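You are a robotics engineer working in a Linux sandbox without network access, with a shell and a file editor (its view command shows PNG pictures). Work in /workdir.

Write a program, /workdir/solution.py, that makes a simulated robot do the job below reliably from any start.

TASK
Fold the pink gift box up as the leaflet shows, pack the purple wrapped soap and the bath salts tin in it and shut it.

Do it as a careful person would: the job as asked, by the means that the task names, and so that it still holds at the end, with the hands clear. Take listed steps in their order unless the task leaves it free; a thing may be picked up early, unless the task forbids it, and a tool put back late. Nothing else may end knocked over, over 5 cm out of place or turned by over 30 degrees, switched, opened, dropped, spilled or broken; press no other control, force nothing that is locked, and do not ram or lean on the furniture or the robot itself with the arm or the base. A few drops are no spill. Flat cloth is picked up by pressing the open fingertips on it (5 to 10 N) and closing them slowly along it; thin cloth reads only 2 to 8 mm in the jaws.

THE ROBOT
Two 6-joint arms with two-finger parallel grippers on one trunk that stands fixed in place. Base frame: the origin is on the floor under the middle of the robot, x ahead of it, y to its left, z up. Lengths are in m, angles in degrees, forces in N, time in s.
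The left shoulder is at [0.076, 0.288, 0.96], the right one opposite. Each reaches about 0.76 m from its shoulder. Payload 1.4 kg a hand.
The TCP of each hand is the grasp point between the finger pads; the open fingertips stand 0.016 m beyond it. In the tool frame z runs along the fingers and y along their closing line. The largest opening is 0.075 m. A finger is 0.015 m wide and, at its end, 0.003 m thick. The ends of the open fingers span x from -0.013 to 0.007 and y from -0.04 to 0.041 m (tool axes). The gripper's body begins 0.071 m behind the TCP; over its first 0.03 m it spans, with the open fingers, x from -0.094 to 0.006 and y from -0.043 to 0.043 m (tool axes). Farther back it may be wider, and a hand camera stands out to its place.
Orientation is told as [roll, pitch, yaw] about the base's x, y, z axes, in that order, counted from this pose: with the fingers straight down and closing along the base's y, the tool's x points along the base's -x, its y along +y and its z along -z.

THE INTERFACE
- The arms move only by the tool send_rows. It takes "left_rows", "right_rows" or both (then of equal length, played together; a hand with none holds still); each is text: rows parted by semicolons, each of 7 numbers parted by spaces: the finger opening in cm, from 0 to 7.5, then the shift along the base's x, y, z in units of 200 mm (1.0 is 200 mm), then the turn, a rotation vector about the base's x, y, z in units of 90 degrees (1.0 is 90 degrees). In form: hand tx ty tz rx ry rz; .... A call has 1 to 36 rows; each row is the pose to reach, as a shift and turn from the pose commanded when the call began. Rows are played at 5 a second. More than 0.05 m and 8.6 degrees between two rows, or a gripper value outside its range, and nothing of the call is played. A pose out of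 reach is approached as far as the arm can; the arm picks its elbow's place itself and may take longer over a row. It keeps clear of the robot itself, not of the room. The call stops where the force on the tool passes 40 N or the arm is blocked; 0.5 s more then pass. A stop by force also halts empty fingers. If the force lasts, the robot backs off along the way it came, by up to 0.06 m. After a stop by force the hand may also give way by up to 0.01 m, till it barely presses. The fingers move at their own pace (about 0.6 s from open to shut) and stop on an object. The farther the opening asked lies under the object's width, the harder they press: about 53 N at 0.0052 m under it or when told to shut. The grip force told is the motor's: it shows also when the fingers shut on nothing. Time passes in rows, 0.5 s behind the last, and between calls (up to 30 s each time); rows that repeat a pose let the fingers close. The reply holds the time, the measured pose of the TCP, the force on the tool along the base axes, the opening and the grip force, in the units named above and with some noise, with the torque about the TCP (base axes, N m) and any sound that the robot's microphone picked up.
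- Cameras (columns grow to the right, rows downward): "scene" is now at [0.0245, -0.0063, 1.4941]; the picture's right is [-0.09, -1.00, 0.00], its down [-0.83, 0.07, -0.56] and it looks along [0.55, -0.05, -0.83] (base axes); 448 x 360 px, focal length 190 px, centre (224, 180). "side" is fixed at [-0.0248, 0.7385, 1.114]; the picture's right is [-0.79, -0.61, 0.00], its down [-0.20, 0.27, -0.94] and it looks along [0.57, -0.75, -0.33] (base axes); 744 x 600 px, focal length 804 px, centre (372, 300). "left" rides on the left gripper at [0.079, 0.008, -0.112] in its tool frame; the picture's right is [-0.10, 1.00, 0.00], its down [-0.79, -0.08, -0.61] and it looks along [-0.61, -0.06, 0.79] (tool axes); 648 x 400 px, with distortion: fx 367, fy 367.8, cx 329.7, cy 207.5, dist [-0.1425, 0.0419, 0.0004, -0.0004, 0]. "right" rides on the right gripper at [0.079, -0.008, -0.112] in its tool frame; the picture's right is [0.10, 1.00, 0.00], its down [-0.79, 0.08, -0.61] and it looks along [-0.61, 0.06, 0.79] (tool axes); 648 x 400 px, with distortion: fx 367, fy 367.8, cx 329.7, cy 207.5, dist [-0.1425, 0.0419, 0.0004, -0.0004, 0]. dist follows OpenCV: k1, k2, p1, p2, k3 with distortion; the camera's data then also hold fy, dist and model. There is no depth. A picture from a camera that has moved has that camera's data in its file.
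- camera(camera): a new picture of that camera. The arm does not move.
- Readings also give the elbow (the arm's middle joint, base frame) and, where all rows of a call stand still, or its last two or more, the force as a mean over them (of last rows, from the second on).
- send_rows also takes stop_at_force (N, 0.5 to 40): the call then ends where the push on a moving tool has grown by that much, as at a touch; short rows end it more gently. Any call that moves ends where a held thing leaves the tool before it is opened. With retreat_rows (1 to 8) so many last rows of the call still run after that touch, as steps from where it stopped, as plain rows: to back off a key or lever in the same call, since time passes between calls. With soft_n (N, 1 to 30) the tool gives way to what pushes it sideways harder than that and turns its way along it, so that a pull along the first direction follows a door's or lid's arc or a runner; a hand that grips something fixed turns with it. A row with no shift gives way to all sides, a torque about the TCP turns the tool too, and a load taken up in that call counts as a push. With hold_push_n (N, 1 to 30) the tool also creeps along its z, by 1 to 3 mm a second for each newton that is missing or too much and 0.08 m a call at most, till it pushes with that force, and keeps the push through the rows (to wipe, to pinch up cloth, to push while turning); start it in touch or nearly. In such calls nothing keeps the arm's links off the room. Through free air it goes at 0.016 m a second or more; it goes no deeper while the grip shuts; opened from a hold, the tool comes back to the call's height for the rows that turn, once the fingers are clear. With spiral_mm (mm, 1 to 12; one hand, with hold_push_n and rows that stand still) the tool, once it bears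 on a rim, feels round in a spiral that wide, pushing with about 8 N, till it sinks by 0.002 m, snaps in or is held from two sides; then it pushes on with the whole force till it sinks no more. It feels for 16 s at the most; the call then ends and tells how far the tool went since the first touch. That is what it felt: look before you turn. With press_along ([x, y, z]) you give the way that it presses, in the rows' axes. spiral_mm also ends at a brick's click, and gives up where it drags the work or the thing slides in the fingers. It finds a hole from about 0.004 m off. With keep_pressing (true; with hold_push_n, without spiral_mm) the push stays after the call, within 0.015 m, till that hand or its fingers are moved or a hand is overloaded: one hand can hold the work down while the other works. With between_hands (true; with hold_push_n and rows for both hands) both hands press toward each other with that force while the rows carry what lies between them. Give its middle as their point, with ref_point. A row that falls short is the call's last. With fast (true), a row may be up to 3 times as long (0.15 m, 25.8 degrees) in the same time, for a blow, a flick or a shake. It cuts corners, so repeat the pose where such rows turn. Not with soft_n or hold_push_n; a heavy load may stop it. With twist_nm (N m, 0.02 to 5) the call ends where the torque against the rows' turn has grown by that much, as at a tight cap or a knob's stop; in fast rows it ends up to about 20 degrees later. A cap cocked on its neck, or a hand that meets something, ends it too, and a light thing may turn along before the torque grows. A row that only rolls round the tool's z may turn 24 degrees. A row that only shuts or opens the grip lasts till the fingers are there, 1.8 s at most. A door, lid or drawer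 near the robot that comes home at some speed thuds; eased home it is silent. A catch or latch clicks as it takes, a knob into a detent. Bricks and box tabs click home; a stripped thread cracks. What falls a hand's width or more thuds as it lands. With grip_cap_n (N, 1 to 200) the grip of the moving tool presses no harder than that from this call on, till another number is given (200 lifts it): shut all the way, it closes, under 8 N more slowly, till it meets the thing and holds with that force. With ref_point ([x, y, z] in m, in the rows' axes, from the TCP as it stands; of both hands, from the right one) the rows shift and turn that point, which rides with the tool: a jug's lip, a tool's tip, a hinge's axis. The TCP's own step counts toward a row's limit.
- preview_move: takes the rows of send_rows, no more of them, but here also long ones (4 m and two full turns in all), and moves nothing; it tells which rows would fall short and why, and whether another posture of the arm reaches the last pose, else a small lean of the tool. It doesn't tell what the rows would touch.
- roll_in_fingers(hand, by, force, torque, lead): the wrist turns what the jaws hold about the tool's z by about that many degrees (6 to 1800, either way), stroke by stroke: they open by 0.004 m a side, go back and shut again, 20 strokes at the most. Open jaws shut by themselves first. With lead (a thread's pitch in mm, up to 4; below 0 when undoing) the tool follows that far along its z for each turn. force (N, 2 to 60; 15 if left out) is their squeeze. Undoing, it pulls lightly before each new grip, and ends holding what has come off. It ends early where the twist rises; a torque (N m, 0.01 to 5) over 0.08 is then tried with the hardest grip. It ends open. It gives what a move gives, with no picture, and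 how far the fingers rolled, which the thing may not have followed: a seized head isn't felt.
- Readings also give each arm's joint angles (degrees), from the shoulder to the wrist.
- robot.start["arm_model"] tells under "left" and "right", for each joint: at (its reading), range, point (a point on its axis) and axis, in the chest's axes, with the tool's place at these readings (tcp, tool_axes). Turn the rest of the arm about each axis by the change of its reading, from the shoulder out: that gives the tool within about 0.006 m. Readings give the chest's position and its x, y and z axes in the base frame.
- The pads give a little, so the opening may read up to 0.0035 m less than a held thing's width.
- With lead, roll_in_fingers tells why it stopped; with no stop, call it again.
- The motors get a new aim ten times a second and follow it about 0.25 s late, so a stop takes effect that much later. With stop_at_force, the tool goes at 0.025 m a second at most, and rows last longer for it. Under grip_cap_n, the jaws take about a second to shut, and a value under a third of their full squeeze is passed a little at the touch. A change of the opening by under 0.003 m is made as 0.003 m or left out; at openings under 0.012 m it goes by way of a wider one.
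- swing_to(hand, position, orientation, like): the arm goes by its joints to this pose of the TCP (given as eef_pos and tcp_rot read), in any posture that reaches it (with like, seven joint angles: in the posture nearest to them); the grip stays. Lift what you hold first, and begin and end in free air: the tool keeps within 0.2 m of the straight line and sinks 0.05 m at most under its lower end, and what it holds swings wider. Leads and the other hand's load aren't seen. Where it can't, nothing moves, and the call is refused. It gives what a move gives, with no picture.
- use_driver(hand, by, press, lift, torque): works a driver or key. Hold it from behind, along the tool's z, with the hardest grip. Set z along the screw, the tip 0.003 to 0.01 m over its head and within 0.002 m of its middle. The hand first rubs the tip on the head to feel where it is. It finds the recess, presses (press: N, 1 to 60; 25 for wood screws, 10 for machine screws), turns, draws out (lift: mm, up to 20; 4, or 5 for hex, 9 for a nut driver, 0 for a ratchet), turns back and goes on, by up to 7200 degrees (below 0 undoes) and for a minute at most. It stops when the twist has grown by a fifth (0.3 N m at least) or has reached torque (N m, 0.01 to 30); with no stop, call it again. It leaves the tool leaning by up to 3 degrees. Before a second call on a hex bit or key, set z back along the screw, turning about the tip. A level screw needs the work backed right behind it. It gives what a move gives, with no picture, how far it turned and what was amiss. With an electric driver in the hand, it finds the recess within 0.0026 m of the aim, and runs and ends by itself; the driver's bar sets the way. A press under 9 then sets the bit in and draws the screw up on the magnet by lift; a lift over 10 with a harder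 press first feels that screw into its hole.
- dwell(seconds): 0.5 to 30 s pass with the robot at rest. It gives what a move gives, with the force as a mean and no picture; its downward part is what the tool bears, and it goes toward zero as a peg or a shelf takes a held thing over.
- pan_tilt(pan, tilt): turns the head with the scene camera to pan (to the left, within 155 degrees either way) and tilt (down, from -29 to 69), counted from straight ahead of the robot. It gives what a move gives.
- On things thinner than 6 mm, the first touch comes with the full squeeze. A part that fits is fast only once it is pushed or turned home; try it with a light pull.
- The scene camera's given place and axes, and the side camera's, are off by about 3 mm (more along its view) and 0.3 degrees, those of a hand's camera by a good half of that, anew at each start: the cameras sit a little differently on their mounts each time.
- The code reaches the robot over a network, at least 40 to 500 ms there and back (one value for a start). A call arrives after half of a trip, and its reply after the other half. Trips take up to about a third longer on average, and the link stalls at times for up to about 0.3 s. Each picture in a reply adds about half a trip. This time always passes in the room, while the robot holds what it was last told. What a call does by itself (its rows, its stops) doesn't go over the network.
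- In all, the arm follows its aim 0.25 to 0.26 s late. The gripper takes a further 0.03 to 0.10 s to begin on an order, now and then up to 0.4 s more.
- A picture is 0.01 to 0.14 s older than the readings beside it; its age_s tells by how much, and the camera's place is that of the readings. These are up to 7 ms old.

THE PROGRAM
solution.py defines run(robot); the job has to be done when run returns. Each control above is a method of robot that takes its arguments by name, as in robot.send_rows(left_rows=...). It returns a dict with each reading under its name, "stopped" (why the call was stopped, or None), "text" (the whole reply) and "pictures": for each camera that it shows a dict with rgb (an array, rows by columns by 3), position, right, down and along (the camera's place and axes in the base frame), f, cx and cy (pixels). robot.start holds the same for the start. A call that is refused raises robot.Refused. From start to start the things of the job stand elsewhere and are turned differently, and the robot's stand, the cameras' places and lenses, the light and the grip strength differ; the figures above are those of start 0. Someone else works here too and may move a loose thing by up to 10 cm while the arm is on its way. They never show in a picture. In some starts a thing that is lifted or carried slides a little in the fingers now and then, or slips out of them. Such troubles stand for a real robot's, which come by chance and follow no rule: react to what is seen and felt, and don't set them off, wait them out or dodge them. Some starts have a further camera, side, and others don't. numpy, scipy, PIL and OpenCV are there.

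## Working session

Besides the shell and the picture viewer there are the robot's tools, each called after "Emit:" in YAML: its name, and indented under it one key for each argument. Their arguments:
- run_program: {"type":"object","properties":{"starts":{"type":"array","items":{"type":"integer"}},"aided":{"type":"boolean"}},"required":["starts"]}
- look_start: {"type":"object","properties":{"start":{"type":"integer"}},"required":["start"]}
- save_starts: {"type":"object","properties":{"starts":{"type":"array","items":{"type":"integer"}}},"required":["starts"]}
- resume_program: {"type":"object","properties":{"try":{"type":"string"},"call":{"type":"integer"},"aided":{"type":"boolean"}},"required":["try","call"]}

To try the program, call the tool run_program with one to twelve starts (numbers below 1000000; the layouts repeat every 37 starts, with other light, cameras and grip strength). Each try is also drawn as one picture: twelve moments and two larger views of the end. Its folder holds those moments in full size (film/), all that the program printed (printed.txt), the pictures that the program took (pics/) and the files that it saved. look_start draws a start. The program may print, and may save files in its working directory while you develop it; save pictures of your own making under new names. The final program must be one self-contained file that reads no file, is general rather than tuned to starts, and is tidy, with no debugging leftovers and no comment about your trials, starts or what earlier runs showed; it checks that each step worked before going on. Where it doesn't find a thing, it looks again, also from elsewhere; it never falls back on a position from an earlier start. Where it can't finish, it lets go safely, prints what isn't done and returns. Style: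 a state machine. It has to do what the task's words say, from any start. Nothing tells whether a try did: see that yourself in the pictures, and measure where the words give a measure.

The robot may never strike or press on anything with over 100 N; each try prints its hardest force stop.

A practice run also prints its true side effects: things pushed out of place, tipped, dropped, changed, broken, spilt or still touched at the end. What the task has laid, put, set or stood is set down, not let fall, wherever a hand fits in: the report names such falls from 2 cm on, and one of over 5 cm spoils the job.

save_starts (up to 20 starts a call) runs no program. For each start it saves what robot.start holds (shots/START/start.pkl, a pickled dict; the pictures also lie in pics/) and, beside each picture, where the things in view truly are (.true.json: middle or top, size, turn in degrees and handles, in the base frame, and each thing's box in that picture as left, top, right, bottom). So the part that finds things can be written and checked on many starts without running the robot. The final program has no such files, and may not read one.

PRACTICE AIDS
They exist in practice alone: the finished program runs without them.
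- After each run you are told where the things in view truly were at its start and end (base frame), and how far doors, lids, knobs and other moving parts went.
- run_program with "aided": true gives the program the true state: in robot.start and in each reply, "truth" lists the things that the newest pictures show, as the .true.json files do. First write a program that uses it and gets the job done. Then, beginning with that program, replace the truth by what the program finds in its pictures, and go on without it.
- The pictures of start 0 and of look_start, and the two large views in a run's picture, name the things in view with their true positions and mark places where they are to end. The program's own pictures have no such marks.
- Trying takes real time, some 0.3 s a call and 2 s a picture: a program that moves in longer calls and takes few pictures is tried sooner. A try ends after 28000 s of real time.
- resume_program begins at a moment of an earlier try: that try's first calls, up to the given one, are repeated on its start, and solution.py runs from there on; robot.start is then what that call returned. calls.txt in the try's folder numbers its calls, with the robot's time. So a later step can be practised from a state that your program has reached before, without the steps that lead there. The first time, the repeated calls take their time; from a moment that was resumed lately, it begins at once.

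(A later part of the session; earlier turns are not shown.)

```bash
cd /workdir; cat src/70_skills.py
```

```text
# ---------------------------------------------------------------- holding and moving the box
# A skill gives plans: the ways of its worker and its holder, then those of later steps that should suit the same place.
# An option o has a flip (which finger is the inner one), a tilt along its crease and a place y (mm) on it.

FLIPS = (1, -1)
TILTS = (-30, -15, 0, 15, 30)


def astride(H, o, plane, point, at=TIP):
    """The tool in a plane that stands on the crease H, with its point at on point (mm outward + 1j mm upward)."""
    F, tilt = bend(plane)[:3, :3], way(o.tilt)
    z, y = -(tilt.real * F[:, 0] + tilt.imag * F[:, 1]), o.flip * F[:, 2]
    R = H[:3, :3] @ np.array([np.cross(y, z), y, z]).T
    return frame(R, apply(H, np.array([point.real, o.y, point.imag]) * MM) - R @ at)


def inner_tip(o, opening):
    return TIP + EY * o.flip * opening / 2


def tip_at(R, point):
    return frame(R, point - R @ TIP)


@functools.cache
def postures():
    return [(lean, turn(np.radians(lean) * np.array([d.real, d.imag, 0])) @ turn(EZ * roll) @ DOWN)
            for lean in (0, 14, 28, 40, 52) for d in way(np.arange(16 if lean else 1) * 22.5) for roll in np.arange(12) * np.pi / 6]


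def fingertip_options():
    """Orientations, in the box's frame, for pushing with the shut fingertips."""
    return [SimpleNamespace(R=R, cost=lean / 300) for lean, R in postures()]


def side_options(sides, places, tilts=(-40, -20, 0, 20, 40)):
    """Grips on side walls. Places and tilts count toward the lid."""
    options = choices(side=sides, flip=FLIPS, tilt=tilts, y=places)
    for o in options:
        o.cost, rearward = abs(o.tilt) / 200, CREASES[o.side][1, 1]
        o.tilt, o.y = o.tilt * rearward, o.y * rearward
    return options


def on_side(box, o):
    return astride(box.hinge(o.side), o, box.angle[o.side], 30 * way(box.angle[o.side]))


def side_ways(options, boxes):
    """Ways to grip a side and keep it while the box passes through these states."""
    def trace(o):
        poses = [on_side(box, o) for box in boxes]
        o.support = apply(poses[0], TIP)
        return [backed(poses[0], 0.045), *poses]

    return Ways(options, trace, [boxes[0], *boxes], 0.026, touch=SIDES)


def take_hold(bench, o, pose_on, opening=0.028):
    bench.approach(o.arm, backed(pose_on(bench.box, o), 0.045), opening)
    o.arm.go(pose_on(bench.box, o), step=0.012, hold=1)
    o.arm.settle(1, 0.0015)
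    o.arm.go(Key(opening=0.0), hold=3)


def let_go(arm, opening=0.022):
    arm.go(Key(opening=opening, push=NONE), hold=2)
    arm.go(backed(arm.aim(), 0.05), step=0.015)


def servo(rig, goals, trims, rounds=3, within=0.003):
    """Moves arms to their keys, and trims their pushes till their fingertips are there."""
    for _ in range(rounds):
        rig.move({arm: [key._replace(push=key.push + trims[arm])] for arm, key in goals.items()}, step=0.004)
        if max(np.linalg.norm(arm.miss()) for arm in goals) < within:
            break
        for arm in goals:
            trims[arm] = np.clip(trims[arm] + arm.miss() * [120, 120, 300], -4, 4)


class Carry:
    """Slides the box over the table, by a side wall or, while it is flat, under the open fingertips."""

    @staticmethod
    def pressing(box, o):
        R = box.place[:3, :3] @ turn(EZ * np.radians(o.roll)) @ turn(EY * np.radians(o.lean)) @ DOWN
        return tip_at(R, box.point(0, 0, 1.5))

    def grips(self, box):
        sides = [name for name in SIDES if box.angle[name] > 60]
        if sides:
            return side_ways(side_options(sides, (0,)), [box])

        def trace(o):
            o.side, o.cost, o.support = None, abs(o.lean) / 150, box.point(0, 0, 0)
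            return [self.pressing(box, o)]

        return Ways(choices(roll=range(0, 360, 30), lean=(-40, -20, 0, 20, 40)), trace, [box], 0.075, touch=('base',))

    def do(self, bench, o):
        arm = o.arm
        if o.side:
            take_hold(bench, o, on_side)
            pose = arm.aim()
            arm.go(*(raised(move @ pose, 0.003) for move in o.moves), o.moves[-1] @ pose, step=0.015, turn_step=3.5, carrying=True)
            let_go(arm)
        else:
            bench.approach(arm, raised(self.pressing(bench.box, o), 0.06), 0.075)
            pose = self.pressing(bench.box, o)
            arm.go(raised(pose, 0.01), step=0.015)
            arm.go(pose, Key(push=-9 * EZ), step=0.004)
            drags = np.diff([apply(move @ pose, TIP) for move in o.moves], axis=0)
            arm.go(*(Key(move @ pose, push=-9 * EZ + 3 * drag / (np.linalg.norm(drag) + 0.003))
                     for move, drag in zip(o.moves[1:], drags)), step=0.012, turn_step=2.5, hold=1)
            bench.box = bench.box.at(shift(-arm.miss() * [1, 1, 0]) @ bench.box.place)
            arm.go(Key(arm.pose(), push=-4 * EZ), Key(push=NONE), raised(arm.pose(), 0.07), step=0.015)
        bench.box = bench.box.at(o.moves[-1] @ bench.box.place)


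# ---------------------------------------------------------------- folding

class Stroke:
    """Pins the card with one fingertip and bends a flap up and over with the other.

    A flap springs back by about half, so each stroke takes it further than the last.
    """
    # Length of the flap, places along it, and how far it must go over in order to rest where it should.
    FLAPS = {'side': (51.2, (-40, 0, 40), 137), 'wing': (43.4, (-12, 0, 12), 166), 'flap': (42.4, (-20, 0, 20), 108)}
    PATIENCE = 10

    def __init__(self, name):
        self.name, self.label = name, f'fold the {name}'
        self.length, self.places, self.top = self.FLAPS[name.split()[-1]]

    def behind(self, start):
        """How far behind the crease the pin stands (mm)."""
        return min(52, 67.5 - self.length * way(start).real)

    def path(self, start, most):
        """The flap's angle, the hand's lean and its opening (mm). The flap's edge sticks to the pad till it stands upright."""
        def edge(angle):
            return (self.length - 1.5j) * way(angle) + self.behind(start) - 1.5j

        def sticking(angle):
            return np.degrees(np.angle(edge(angle)) - np.arcsin(min(1, bite / abs(edge(angle)))))

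        bite, top, path = (edge(start) * way(2.4)).imag, self.top, []
        slides = sticking(90) < 25
        if not slides:
            top = max(angle for angle in np.arange(start, 25 if start < 3 else 96) if sticking(angle) <= most)
        for angle in np.linspace(start, top, int((top - start) / 5) + 2):
            lean = max(sticking(min(angle, 90)), min(most, angle - 80)) if slides else sticking(angle)
            opening = (edge(angle) * way(-lean)).real
            if angle > 100 and opening < 7:
                break
            if angle > 90 + lean:
                opening = (self.behind(start) * way(angle).imag + 1.5 + 1.5 * way(angle).real) / way(angle - lean).imag
            path.append((angle, lean, opening))
        return path

    def pinned(self, box, o, lean, opening, height=0):
        point = -self.behind(box.angle[self.name]) + (1.5 + height) * 1j
        return astride(box.hinge(self.name), o, 90 + lean, point, inner_tip(o, opening * MM))

    def ways(self, box):
        start = box.angle[self.name]
        paths = {most: self.path(start, most) for most in (28, 35, 42)}
        reach = max(path[-1][0] for path in paths.values())

        def trace(o):
            path = paths[o.most]
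            o.cost = abs(o.tilt) / 100 + abs(o.y) / 500 + abs(o.most - 35) / 140 + (reach - path[-1][0]) / 25
            o.support = apply(box.hinge(self.name), np.array([-self.behind(start), o.y, 0]) * MM)
            return [self.pinned(box, o, *path[0][1:], 30 + self.length * way(start).imag),
                    *(self.pinned(box, o, *path[i][1:]) for i in (0, len(path) // 2, -1))]

        return Ways(choices(flip=FLIPS, tilt=TILTS, y=self.places, most=paths), trace, [box] * 4, 0.07,
                    skip=family(self.name) | {parent(self.name)})

    def plans(self, bench):
        box = bench.box
        return [[self.ways(box)]] + [[self.ways(box.bent({self.name: 45}))]] * (box.angle[self.name] < 35)

    def do(self, bench, o):
        arm, start = o.arm, bench.box.angle[self.name]
        _, lean, opening = self.path(start, o.most)[0]
        wide = min(74.5, opening + 7)
        bench.approach(arm, self.pinned(bench.box, o, lean, wide, 30 + self.length * way(start).imag), wide * MM)
        box = bench.box
        path, pinned = self.path(box.angle[self.name], o.most), functools.partial(self.pinned, box, o)
        (_, lean, opening), (top, last_lean, last_opening) = path[0], path[-1]
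        squeeze = 8 if top < 96 else 0
        bench.expect({self.name: top * (0.45 if squeeze else 0.57)}, high=25)
        arm.go(pinned(lean, wide, 8), step=0.015, hold=1)
        arm.settle()
        arm.contact = inner_tip(o, 0.024)
        arm.go(pinned(lean, wide), Key(push=-18 * EZ), step=0.004)
        arm.go(Key(pinned(lean, opening), (opening - squeeze) * MM), hold=4, grip_cap_n=12 if squeeze else 200)
        arm.contact = inner_tip(o, np.mean(path, 0)[2] * MM)
        arm.go(*(Key(pinned(lean, opening), (opening - squeeze) * MM) for _, lean, opening in path[1:]), step=0.02, turn_step=8, hold=2)
        if not squeeze:
            bench.rig.wait(15)
        back = np.linspace((last_lean, last_opening), (min(last_lean, 12), 74), 9)[1:]
        arm.go(*(Key(pinned(lean, opening), opening * MM) for lean, opening in back), Key(push=NONE),
               raised(pinned(*back[-1]), 0.07), grip_cap_n=200)


class Ear:
    """One hand holds the opposite side while the other turns an ear in."""
    PATIENCE = 4

    def __init__(self, name, top):
        self.name, self.top, self.label = name, top, f'fold the {name}'

    def on_ear(self, box, o, angle=None):
        angle = box.angle[self.name] if angle is None else angle
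        return astride(box.hinge(self.name), o, angle, 38 * way(angle))

    def plans(self, bench):
        box, up = bench.box, np.sign(bench.box.hinge(self.name)[2, 1])
        angles = np.linspace(box.angle[self.name], self.top, 6)

        def trace(o):
            o.cost = abs(o.tilt * up - 85) / 100
            poses = [self.on_ear(box, o, angle) for angle in angles]
            return [backed(poses[0], 0.045), *poses]

        worker = Ways(choices(flip=FLIPS, tilt=up * np.array([55, 65, 75, 85, 95, 105, 115]), y=[3 * up]), trace, [box] * 7, 0.02,
                      skip=(self.name, parent(self.name)))
        opposite = [side for side in SIDES if side != parent(self.name)]
        return [[worker, side_ways(side_options(opposite, (-25, 0, 20)), [box])]]

    def do(self, bench, o, holder):
        take_hold(bench, holder, on_side)
        take_hold(bench, o, self.on_ear, 0.024)
        box, rest = bench.box, 0.55 * self.top
        bench.expect({self.name: rest}, high=20)
        o.arm.go(*(self.on_ear(box, o, angle) for angle in np.linspace(box.angle[self.name], self.top, 30)[1:]), hold=1)
        bench.rig.wait(15)
        o.arm.go(*(self.on_ear(box, o, angle) for angle in np.linspace(self.top, rest, 12)[1:]))
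        let_go(o.arm, 0.02)
        let_go(holder.arm)


class RollFront:
    """Raises the front wall and rolls it over the ears, in one sweep of a fingertip."""
    label, PATIENCE = 'roll the front wall in', 4
    ROLLED = dict(zip(FRONT, (90, 73, 105)))

    def __init__(self):
        # The inner fingertip's place (mm), the hand's plane, its opening (mm) and its push, all round the front crease.
        self.under = [(135 + 40j, 55, 0, 0), (115 + 14j, 55, 0, 0), (88 + 8j, 55, 0, 0)]
        self.up = [((90 - 3j) * way(a), 55 + 35 * max(0, a - 30) / 60, 0, 2.2j * way(a)) for a in range(15, 91, 15)]
        self.over = [(51.1j + 6.7 * way(90 + a / 2) + (36 - 3j) * way(90 + a), 90, opening, 5j * way(90 + a))
                     for a, opening in zip(range(15, 151, 15), (20, 40, 55, 55, 55, 55, 55, 51, 43, 33))]

    @staticmethod
    def key(H, o, point, plane, opening, push):
        pose = astride(H, o, plane, point, inner_tip(o, (opening + 3) * MM))
        return Key(pose, opening * MM, H[:3, :3] @ [np.real(push), 0, np.imag(push)])

    def plans(self, bench):
        box = bench.box
        sweep = [self.under[0], self.under[2], self.up[2], self.up[5], self.over[3], self.over[6], (-10 + 16j, 90, 7, 0)]

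        def trace(o):
            o.cost = abs(o.tilt) / 100 + abs(o.y) / 200
            return [self.key(box.hinge('front wall'), o, *step).pose for step in sweep]

        worker = Ways(choices(flip=FLIPS, tilt=TILTS, y=(-30, -15, 0, 15, 30)), trace, [box] * len(sweep), 0.045,
                      skip=(*FRONT, *FRONT_EARS, 'base'))
        upright = box.bent(dict.fromkeys(SIDES, 89))
        states = [box, upright.bent({'base': 10}), upright.bent({**dict.fromkeys(FRONT_EARS, 90), 'front wall': 90, 'wall top': 90, 'inner wall': 0})]
        return [[worker, side_ways(side_options(SIDES, (0, 10, 20)), states)]]

    def do(self, bench, o, holder):
        arm, other = o.arm, holder.arm
        take_hold(bench, holder, on_side)
        bench.box = bench.box.bent({holder.side: 89})
        other.go(Key(on_side(bench.box, holder), push=-2 * EZ), step=0.005)
        bench.approach(arm, self.key(bench.box.hinge('front wall'), o, 150 + 60j, 55, 0, 0).pose, 0.0)
        box, level, held = bench.box, other.aim(), other.pose()
        bench.expect({**self.ROLLED, **dict.fromkeys(FRONT_EARS + SIDES, 88)}, dict(zip(FRONT, (51, 46, 61))), dict(zip(FRONT, (45, 5, 5))),
                     dict.fromkeys(FRONT, 0), low=-10, high=10)

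        def keys(steps):
            moved = other.pose() @ inv(held) @ box.place
            H = box.at(lying(*moved[:2, 3], heading(moved))).hinge('front wall')
            return [self.key(H, o, *step) for step in steps]

        under = keys(self.under)
        other.go(box.bent({'base': 10}).frames['base'] @ inv(box.frames['base']) @ level, turn_step=3, hold=1)
        arm.go(*under, step=0.012)
        other.go(level, Key(push=-10 * EZ), turn_step=3)
        arm.go(*keys(self.up), step=0.008)
        arm.go(*keys(self.over[:6]), step=0.008, hold=1)
        down = 5
        for point, plane, opening, _ in self.over[6:]:
            for _ in range(5):
                arm.go(*keys([(point, plane, opening, -1j * down)]), step=0.008, hold=1)
                if arm.miss()[2] > -0.004:
                    break
                down = min(down + 3, 18)
            down = min(down, 8)
        arm.go(*keys([(-10 + 16j, 90, 7, -4j)]), step=0.004)
        arm.go(Key(opening=0.0, push=NONE), hold=4)
        let_go(arm, 0.03)
        let_go(other)
        moved = other.pose() @ shift(EZ * 0.05) @ inv(held) @ box.place
        bench.box = bench.box.at(lying(*moved[:2, 3], heading(moved)))


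class LockFront:
    """Squeezes the rolled wall till its tabs find their slots, then presses them home."""
    label, PATIENCE = 'click the front wall home', 5

    @staticmethod
    def pose(box, o, point):
        return astride(box.hinge('front wall'), o, 90, point)

    def plans(self, bench):
        def trace(o):
            o.cost, o.support = abs(o.tilt) / 50, bench.box.point(0, -67, 0)
            return [self.pose(bench.box, o, -4 + height * 1j) for height in (90, 55, 12)]

        return [[Ways(choices(flip=FLIPS, tilt=TILTS, y=[0]), trace, [bench.box] * 3, 0.03, skip=FRONT + FRONT_EARS)]]

    def do(self, bench, o):
        arm, rig = o.arm, bench.rig
        bench.approach(arm, self.pose(bench.box, o, -4 + 90j), 0.036)
        pose, rig.heard = functools.partial(self.pose, bench.box, o), ''
        bench.expect(dict.fromkeys(FRONT, 90), RollFront.ROLLED, dict(zip(FRONT, (51, 46, 61))), low=-20, high=20)
        arm.go(pose(-4 + 60j), pose(-4 + 12j), step=0.012, hold=1)
        arm.settle()
        for force in (15, 25):
            arm.go(Key(opening=0.0), hold=8, grip_cap_n=force)
            arm.go(Key(push=-10 * EZ), hold=2)
            arm.go(Key(push=NONE), Key(opening=0.024), hold=2)
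        arm.go(pose(-4 + 70j), Key(opening=0.0), hold=3, step=0.015, grip_cap_n=200)
        arm.go(pose(-5 + 60j), hold=1)
        arm.settle()
        arm.go(pose(-5 + 54j), step=0.003)
        for force in (10, 18, 26):
            arm.go(Key(push=-force * EZ), hold=2)
        arm.go(Key(push=NONE), pose(-5 + 100j))
        bench.clicks += rig.heard.count('click')


class RaiseBack:
    """Folds the back wall up by pinning the lid and tipping the rest over onto it. The lid stays flat for its own folds."""
    label, PATIENCE = 'fold the back wall up', 4

    @staticmethod
    def tipped(box, angle):
        return box.bent({'base': angle, 'back wall': 0, 'lid': 0})

    def pushing(self, box, o, angle, off=0):
        R = box.place[:3, :3] @ turn(-EX * np.radians(0.4 * angle)) @ o.R
        return tip_at(R, self.tipped(box, angle).behind('front wall', 0, -107.5, off))

    @staticmethod
    def pinning(box, o, height=0):
        return tip_at(box.place[:3, :3] @ o.R, box.point(0, 200, 1.5 + height, 'lid'))

    def plans(self, bench):
        box = bench.box
        angles = np.linspace(box.angle['base'] + box.angle['back wall'], 90, 5)

        def pin(o):
            o.support = box.point(0, 200, 0)
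            return [self.pinning(box, o, 60), self.pinning(self.tipped(box, 90), o)]

        worker = Ways(fingertip_options(), lambda o: [self.pushing(box, o, angles[0], 25), *(self.pushing(box, o, a) for a in angles)],
                      [self.tipped(box, a) for a in (angles[0], *angles)], 0.0, touch=FRONT)
        return [[worker, Ways(fingertip_options()[::2], pin, [box, self.tipped(box, 90)], 0.0, touch=('lid',))]]

    def do(self, bench, o, holder):
        arm, other = o.arm, holder.arm
        bench.approach(other, self.pinning(bench.box, holder, 60), 0.0)
        box = bench.box
        start = box.angle['base'] + box.angle['back wall']
        states = [box.bent({'back wall': box.angle['back wall'] * t, 'lid': box.angle['lid'] * t}) for t in (1, 0.7, 0.4, 0)]
        other.go(self.pinning(box, holder, 8), step=0.02)
        other.go(*(self.pinning(state, holder) for state in states), Key(push=-15 * EZ), step=0.005)
        bench.box = self.tipped(box, start)
        bench.approach(arm, self.pushing(box, o, start, 25), 0.0)
        box = bench.box
        bench.fixed['back wall'] = 0
        bench.expect({'base': 50, 'lid': 1}, {'base': 0, 'back wall': 40, 'lid': 3}, low=-20, high=20)

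        def key(angle):
            return Key(self.pushing(box, o, angle), push=self.tipped(box, angle).frames['base'][:3, 1] * (1 + 5 * angle / 90))

        arm.go(*(key(angle) for angle in np.linspace(start, 90, 10)), step=0.01)
        servo(bench.rig, {arm: key(91)}, {arm: NONE}, 5)
        bench.rig.wait(25)
        arm.go(*(Key(self.pushing(box, o, angle), push=NONE) for angle in (80, 65, 50, 40)), self.pushing(box, o, 40, 30), step=0.01)
        other.go(Key(push=NONE), self.pinning(box, holder, 60), step=0.02)


class SetDown:
    """Stands the tipped box on its base again."""
    label, PATIENCE = 'stand the box on its base', 3

    @staticmethod
    def states(box, count):
        return [box.bent({'base': box.angle['base'] * (1 - t), 'back wall': box.angle['base'] * t}) for t in np.linspace(0, 1, count)]

    def plans(self, bench):
        return [[side_ways(side_options(SIDES, (-20, 0), (-45, -35, -25, -15)), self.states(bench.box, 3))]]

    def do(self, bench, o):
        take_hold(bench, o, on_side)
        states = self.states(bench.box, 8)
        bench.fixed['base'], bench.box = 0, states[-1]
        bench.expect({name: bench.box.angle[name] for name in ('back wall', 'lid')}, states[0].angle, low=-20, high=10)
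        o.arm.go(*(on_side(state, o) for state in states[1:]), turn_step=3, hold=1)
        let_go(o.arm)
```

```bash
cd /workdir; cat src/75_pack.py; cat dev/lib.py dev/dry.py dev/v2.py; ls runs | tail -5; ls runs/$(ls runs | tail -1)
```

```text
# ---------------------------------------------------------------- packing and shutting

class Pack:
    """Lifts a gift and sets it down in its half of the box."""
    PATIENCE = 5

    def __init__(self, gift):
        self.gift, self.label = gift, f'pack the {gift.name}'

    def grip(self, o):
        """The tool's pose on the gift, and the gift's place in the tool once the pads have squared it up."""
        gift, level = self.gift, turn(EZ * np.radians(o.roll))
        R = turn(EY * np.radians(o.lean)) @ DOWN
        canted = gift.place[:3, :3] @ level @ turn(EX * np.radians(o.cant))
        deep = gift.size[2] - 0.004 - gift.size[1] / 2 * abs(way(o.cant).imag) - 0.005 * abs(way(o.lean).imag)
        pose = tip_at(canted @ R, gift.place[:3, 3] - EZ * deep)
        return pose, inv(pose) @ frame(canted, gift.place[:3, 3])

    def takes(self, bench):
        gift = self.gift

        def trace(o):
            pose, o.cost = self.grip(o)[0], abs(o.cant) / 40 + abs(o.lean) / 150
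            return [raised(backed(pose, 0.02), 0.04), pose]

        options = choices(roll=range(0, 360, 20 if gift.round else 180), lean=(0, -12, 12, -25, 25, -38, 38),
                          cant=(0,) if gift.round else (0, -6, 6, -12, 12))
        touch = ('base',) if bench.holds(gift) else ()
        ways = Ways(options, trace, [bench.box] * 2, 0.068, touch, ignore=('tray', gift.name))
        return [o for arm in bench.arms.values() for o in bench.planner.picks(ways, arm, np.eye(4))]

    def setting(self, box, o):
        spot = np.array([o.half * (36 if self.gift.round else 31), 5, 2.5]) * MM + EZ * self.gift.size[2]
        return box.place @ frame(turn(EZ * np.radians(o.end)), spot) @ inv(self.grip(o)[1])

    def ways(self, bench):
        halves = [-np.sign(apply(inv(bench.box.place), gift.place[:3, 3])[0]) for gift in bench.packed] or (1, -1)
        options = [SimpleNamespace(roll=o.roll, lean=o.lean, cant=o.cant, cost=o.cost, hand=o.arm.hand, half=half, end=end)
                   for o in self.takes(bench) for half in halves for end in ((0, 180) if self.gift.round else (90, -90))]

        def trace(o):
            pose = self.setting(bench.box, o)
            o.support = apply(pose, TIP)
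            return [raised(pose, 0.062), pose]

        return Ways(options, trace, [bench.box] * 2, self.gift.size[1] + 0.01, touch=('base',))

    def plans(self, bench):
        return [[self.ways(bench)], *Shut().plans(bench)]

    def do(self, bench, o):
        arm, gift = o.arm, self.gift
        bench.approach(arm, raised(self.setting(bench.box, o), 0.08), 0.068)
        seen_at_box = arm.chain
        bench.planner.things.pop(gift.name, None)
        bench.travel(arm, raised(backed(self.grip(o)[0], 0.02), 0.04))
        before, found = gift.place, gift.find([arm.picture()], gift.place[:3, 3], 0.02)
        if found is None or np.linalg.norm(found[:3, 3] - before[:3, 3]) > 0.015:
            gift.place = None
            raise Setback(f'the {gift.name} is not where it was')
        change = 0 if gift.round else (heading(found) - heading(before) + 90) % 180 - 90
        gift.place = lying(*found[:2, 3], heading(before) + change, found[2, 3])
        (pose, held), bench.hunted = self.grip(o), gift
        arm.go(backed(pose, 0.02), pose, step=0.012, hold=1)
        arm.settle()
        arm.go(Key(opening=0.0), hold=7, grip_cap_n=gift.force)
        if not -0.006 < arm.width() - gift.size[1] < 0.009:
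            raise Setback(f'the {gift.name} is not in the fingers')
        arm.load = apply(held, Block(np.eye(4), -gift.size * [0.5, 0.5, 1], gift.size * [0.5, 0.5, 0]).corners())
        arm.go(raised(pose, 0.03), step=0.012, carrying=True)
        pose = self.setting(bench.box, o)
        bench.travel(arm, raised(pose, 0.062))
        arm.chain = seen_at_box
        arm.go(raised(pose, 0.05), pose, step=0.01, hold=1, carrying=True)
        arm.go(Key(push=-2 * EZ), hold=1, carrying=True)
        arm.load, gift.place = None, pose @ held
        arm.go(Key(opening=gift.size[1] + 0.01, push=NONE), hold=3, grip_cap_n=200)
        arm.go(raised(pose, 0.08), step=0.015)


class Pull:
    """Hooks a gift that is too far off to be gripped, and draws it nearer."""
    PATIENCE = 3

    def __init__(self, gift):
        self.gift, self.label = gift, f'draw the {gift.name} nearer'

    def poses(self, o):
        place = self.gift.place @ frame(turn(EZ * np.radians(o.roll)))
        R = place[:3, :3] @ turn(EX * np.radians(o.lean)) @ turn(EZ * o.flip * np.pi / 2) @ DOWN
        return [tip_at(R, apply(place, np.array([0, y, z]) * MM)) for y, z in ((42, 30), (42, -11), (-30, -11), (-20, 30))]

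    def plans(self, bench):
        def trace(o):
            o.cost = o.lean / 150
            return self.poses(o)

        away = [roll for roll in (0, 180) if self.gift.place[:2, 1] @ self.gift.place[:2, 3] * way(roll).real > 0]
        return [[Ways(choices(roll=away, flip=FLIPS, lean=(10, 20, 30, 40, 50)), trace, [bench.box] * 4, 0.045, ignore=('tray', self.gift.name))]]

    def do(self, bench, o):
        poses, bench.hunted = self.poses(o), self.gift
        bench.travel(o.arm, poses[0], 0.045)
        o.arm.go(*poses[1:], step=0.008)


class Shut:
    """One hand swings the lid over, while the other keeps the box from sliding and then tucks the flap in."""
    label, PATIENCE = 'shut the lid', 6
    # Angles of the back wall and the lid, the place on the lid that is pushed (mm), and the hand's lean.
    SWING = [(72, 18, 110, 35), (84, 28, 92, 35), (90, 40, 72, 35), (90, 52, 65, 35), (90, 63, 64, 35),
             (90, 72, 65, 30), (90, 80, 66, 26), (90, 90, 66, 21)]

    @staticmethod
    def state(box, wall, lid, flap=None):
        return box.bent({'back wall': wall, 'lid': lid, 'flap': box.angle['flap'] if flap is None else flap})

    def swing(self, box):
        """States of the box, with the place of the leading fingertip and the lean of its hand."""
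        wall, lid = box.angle['back wall'], box.angle['lid']
        if lid > 25:
            first = [(box, box.behind('lid', 0, 190, off), 35) for off in (45, 12, -2)]
        else:
            half = self.state(box, max(wall, (wall + 72) / 2), max(lid, (lid + 18) / 2))
            first = [(state, state.point(0, 255.6, -1.5, 'lid') + box.place[:3, :3] @ [0, off, -0.015], 35)
                     for state, off in ((box, 0.04), (box, 0.01), (half, 0.008))]
        states = [self.state(box, max(w, wall), max(a, min(lid, 63))) for w, a, _, _ in self.SWING]
        return first + [(state, state.behind('lid', 0, 122.7 + (y if lid <= 25 else min(y, 67)), -2), lean)
                        for state, (_, _, y, lean) in zip(states, self.SWING)]

    @staticmethod
    def pushing(box, o, point, lean):
        H = box.hinge('back wall')
        x, _, z = apply(inv(H), point) / MM
        return astride(H, o, 90 - lean, x + 1j * z, inner_tip(o, 0.078))

    def tuck(self, box):
        """States of the box, with the place of the shut fingertips."""
        over, on_flap = self.state(box, 90, 63), [self.state(box, 90, *angles) for angles in ((63,), (63, 85), (63, 114), (72, 110))]
        return ([(box, box.point(0, -100, 60))] + [(over, box.point(0, y, z)) for y, z in ((-77, 42), (-112, 55), (-110, 105))]
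                + [(state, state.behind('flap', 0, 284.6, off)) for state, off in zip(on_flap, (6, 0, 0, 0))])

    def plans(self, bench):
        box = bench.box
        swing, tuck = self.swing(box), self.tuck(box)
        swing = swing[:8:-1] + swing[:9]

        def trace(o):
            o.cost, o.support = abs(o.tilt) / 150, box.point(0, 0, 0)
            return [self.pushing(box, o, point, lean) for _, point, lean in swing]

        holder = Ways(choices(flip=FLIPS, tilt=TILTS, y=[0]), trace, [state for state, _, _ in swing], 0.075,
                      skip=(*BACK_EARS, 'back wall', 'lid', 'flap'))
        worker = Ways(fingertip_options(), lambda o: [tip_at(box.place[:3, :3] @ o.R, point) for _, point in tuck],
                      [state for state, _ in tuck], 0.0, touch=('flap', *FRONT))
        return [[worker, holder]]

    def do(self, bench, o, holder):
        arm, other, rig = o.arm, holder.arm, bench.rig
        R = bench.box.place[:3, :3] @ o.R
        bench.approach(arm, tip_at(R, self.tuck(bench.box)[0][1]), 0.0)
        bench.approach(other, self.pushing(bench.box, holder, *self.swing(bench.box)[0][1:]), 0.075)
        box = bench.box
        swing = [self.pushing(box, holder, point, lean) for _, point, lean in self.swing(box)]
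        tuck, back, rest = [tip_at(R, point) for _, point in self.tuck(box)], box.place[:3, 1], box.angle['flap']
        bench.expect({'back wall': 89, 'lid': 91, 'flap': 87}, {'back wall': 52, 'lid': 45, 'flap': rest},
                     {'back wall': 85, 'lid': 65, 'flap': rest}, low=-15, high=8)
        arm.go(tuck[1], step=0.01)
        other.contact = inner_tip(holder, 0.075)
        other.go(swing[1], step=0.01)
        pushes = ((0.5, 0), (1, 0), (1.5, 0), (2, 0.5), (1.5, 1), (1, 1.5))
        other.go(*(Key(pose, push=-back * a - EZ * b) for pose, (a, b) in zip(swing[2:], pushes)), Key(push=-1.5 * EZ), step=0.008, hold=1)
        arm.go(*tuck[2:5], step=0.012)
        other.contact, trims = inner_tip(holder, -0.075), {arm: NONE, other: NONE}
        for lid, flap, pose in [(63, angle, swing[7]) for angle in np.linspace(rest, 114, 5)[1:]] + [(72, 112, swing[8])]:
            state = self.state(box, 90, lid, flap)
            push = state.frames['flap'][:3, 2] * 0.1 * (flap - rest)
            servo(rig, {arm: Key(tip_at(R, state.behind('flap', 0, 284.6)), push=push),
                        other: Key(pose, push=-back * (0.5 + 0.8 * push @ back) - 1.5 * EZ)}, trims)
        other.contact = inner_tip(holder, 0.075)
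        other.go(Key(swing[9], push=other.push - 6 * EZ), step=0.004, hold=1)
        rig.move({arm: [Key(push=NONE), shift(-0.03 * back) @ arm.aim()], other: [Key(push=-back - 6 * EZ), Key()]}, step=0.01)
        other.go(Key(swing[10], push=-back - 4 * EZ), step=0.004, hold=2)
        rig.wait(30)
        other.go(Key(push=NONE), backed(other.aim(), 0.05), step=0.01)
import glob, pickle, json, sys, time, os
for _f in sorted(glob.glob('/workdir/src/[1-8]*.py')): exec(compile(open(_f).read(), _f, 'exec'))
np.set_printoptions(precision=3, suppress=True, linewidth=200)
def fm(v): return ','.join(str(int(round(x))) for x in v)
def overlay(view, box=None, z=1, pts=None, base=None):
    im = (view.rgb[..., ::-1] if base is None else base).copy(); im[view.clear == 0] = im[view.clear == 0] // 2 + [60, 30, 0]
    im = cv2.resize(im, None, fx=z, fy=z, interpolation=cv2.INTER_CUBIC)
    if box is not None:
        e = view.edges(box); off, drop = view.steps(e, 1.5); ok = drop.max(1, initial=0) > 11
        for u, o in zip(e.pixel, ok): cv2.circle(im, tuple(int(x * 8) for x in (u + 0.5) * z - 0.5), 9, (0, 170, 0) if o else (255, 0, 0), -1, cv2.LINE_AA, 3)
    if pts is not None:
        for u in view.project(pts)[0]: cv2.circle(im, tuple(int(x * 8) for x in (u + 0.5) * z - 0.5), 9, (0, 0, 255), -1, cv2.LINE_AA, 3)
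    return im
def sheet(ims, cols, width=1800, name='a'):
    w = width // cols; h = int(w * ims[0].shape[0] / ims[0].shape[1]); ims = [cv2.resize(i, (w, h), interpolation=cv2.INTER_AREA) for i in ims]
    while len(ims) % cols: ims.append(ims[0] * 0)
    cv2.imwrite(f'/workdir/view/{name}.png', np.vstack([np.hstack(ims[i:i + cols]) for i in range(0, len(ims), cols)]))
def short(n): return n.replace('pink gift box ', '').replace('lid wing', 'wing').replace('lid flap', 'flap')
def angles(A): return ' '.join(f"{''.join(w[0] for w in k.split()) if ' ' in k else k}={v:.0f}" for k, v in A.items() if abs(v) > 1.5)
import sys, pickle, os, numpy as np
src = open('/workdir/solution.py').read()
os.makedirs('/tmp/dry', exist_ok=True); os.chdir('/tmp/dry')
g = {}; exec(compile(src, 'solution.py', 'exec'), g)
import json
class Fake:
    def __init__(s, start):
        s.start = dict(start); s.st = {k: v for k, v in start.items() if k not in ('pictures',)}; s.pics = start['pictures']
        s.ch = {h: g['Chain'](g['ARM_MODEL'][h], np.array([0, 0, 0.96])) for h in g['HANDS']}
        s.T = {h: g['frame'](g['from_rpy'](start[h + '_tcp_rot']), start[h + '_eef_pos']) for h in g['HANDS']}
        s.q = {h: np.radians(start[h + '_joint angles'])[s.ch[h].used] for h in g['HANDS']}
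        s.rows = 0
    def put(s, h, T):
        s.q[h], e = s.ch[h].ik(T, s.q[h]); s.T[h] = T
        s.st[h + '_eef_pos'] = T[:3, 3].tolist(); s.st[h + '_tcp_rot'] = g['to_rpy'](T[:3, :3]).tolist(); s.st[h + '_joint angles'] = np.insert(np.degrees(s.q[h]), 2, 0).tolist()
    def reply(s): return {**s.st, 'stopped': None, 'text': ''}
    def send_rows(s, left_rows=None, right_rows=None, **k):
        for h, rows in (('left', left_rows), ('right', right_rows)):
            if not rows: continue
            A = s.T[h]; Q = []
            for r in rows.split(';'):
                v = np.array(r.split(), float); T = g['frame'](g['turn'](v[4:] * np.pi / 2) @ A[:3, :3], A[:3, 3] + v[1:4] * 0.2)
                d = g['gap'](T, s.T[h])
                if np.linalg.norm(d[:3]) > 0.05 or np.degrees(np.linalg.norm(d[3:])) > 8.6: g['P']('ROW TOO LONG', h, d)
                s.put(h, T); s.st[h + '_grip_width'] = v[0] / 100; s.rows += 1; Q.append(np.degrees(s.q[h]))
            if '-q' in sys.argv: g['P']('   q', h, Q[-1].round(0))
        return s.reply()
    def swing_to(s, hand, position, orientation, **k): s.put(hand, g['frame'](g['from_rpy'](orientation), position)); return s.reply()
    def dwell(s, **k): return s.reply()
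    def pan_tilt(s, **k): return s.reply()
    def camera(s, camera): return dict(pictures={camera: s.pics[camera]}, text='', truth=s.st['truth'])
st = pickle.load(open('/workdir/shots/0/start.pkl', 'rb'))
tr = {}
for c in ('scene', 'side', 'left'):
    d = json.load(open(f'/workdir/shots/0/pics/000_{c}.true.json'))
    for t in (d if isinstance(d, list) else d['things']): tr[t['name']] = t
st['truth'] = list(tr.values())
if os.environ.get('FROM'):
    run, n = os.environ['FROM'].split(':'); log = pickle.load(open(f'/workdir/runs/{run}/log.pkl', 'rb'))
    for name, k, r, cmd in log[:int(n)]:
        for t in r.get('truth', []): tr[t['name']] = t
        if 'left_eef_pos' in r: st.update({a: b for a, b in r.items() if a not in ('pic', 'state')})
    st['truth'] = list(tr.values())
f = Fake(st); g['run'](f); g['OUT'].close()
for l in open('out.txt'):
    if '-v' in sys.argv or 'UNREACH' in l or 'TOO LONG' in l or l.startswith('   q') or l.startswith('=='): print(l.rstrip()[:200])
print('rows', f.rows)
exec(open('/workdir/dev/lib.py').read())
ims = []; out = {}
for k in range(37):
    st = pickle.load(open(f'/workdir/shots/{k}/start.pkl', 'rb')); p = st['pictures']['scene']
    T = {t['name']: t for f in glob.glob(f'/workdir/shots/{k}/pics/*.true.json') for t in json.load(open(f))['things']}
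    v = View(p, frame(square([p['right'], p['down'], p['along']]), p['position']))
    for h in HANDS:
        ch = Chain(st['arm_model'][h], np.array([0, 0, 0.96])); tool = ch.tool
        for part in hand_parts(0.075): v.hide(apply(tool, part), 3)
        ball = np.r_[np.eye(3), -np.eye(3)] * 0.045
        for a, b in zip(ch.point[1:5], ch.point[2:6]): v.hide(np.r_[a + ball, b + ball], 2)
    t0 = time.time(); table, s1 = find_table([v]); leaf, s2 = find_leaflet([v], table)
    sh = apply(leaf, [(x * LEAFLET.back, y * LEAFLET.width / 2, x * LEAFLET.height) for x in (0, 1) for y in (-1, 1)]); raw = v.clear.copy(); v.hide(sh, 1)
    tray, s3 = find_tray([v], table @ shift((0.18, -0.1, 0)), (0.18, 0.45)); blank, s4 = find_blank([v], table); t = T['pink gift box']
    f = lambda M: f'{M[0, 3]:.3f} {M[1, 3]:6.3f} {heading(M):4.0f}'
    print(k, f'table {f(table)} {s1:.2f} | leaf {leaf[0,3]-table[0,3]:.3f} {f(leaf)} {s2:.2f} | tray {f(tray)} {s3:.2f} | blank err', fm((blank[:2, 3] - t['centre'][:2]) * 1000), round(wrapped(heading(blank) - t['yaw'])), f'{s4:.2f} {time.time() - t0:.1f}s')
    v.clear = raw
    ims.append(overlay(v, None, 1, np.r_[apply(table, patch((0,), np.linspace(-.5, .5, 30))), sh, apply(tray, outline(TRAY, 0, 3)), Box(blank).rim[::12]])[60:330])
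    out[k] = dict(table=table, leaflet=leaf, tray=tray, truth=T)
pickle.dump(out, open('/workdir/dev/layouts.pkl', 'wb'))
sheet(ims[:16], 4, 1792)
062_start0
063_start0
064_start0
065_start0
066_start0
calls.txt
film
film.png
log.pkl
my_001_left.jpg
my_002_right.jpg
my_003_right.jpg
out.txt
pics
printed.txt
solution.py
```

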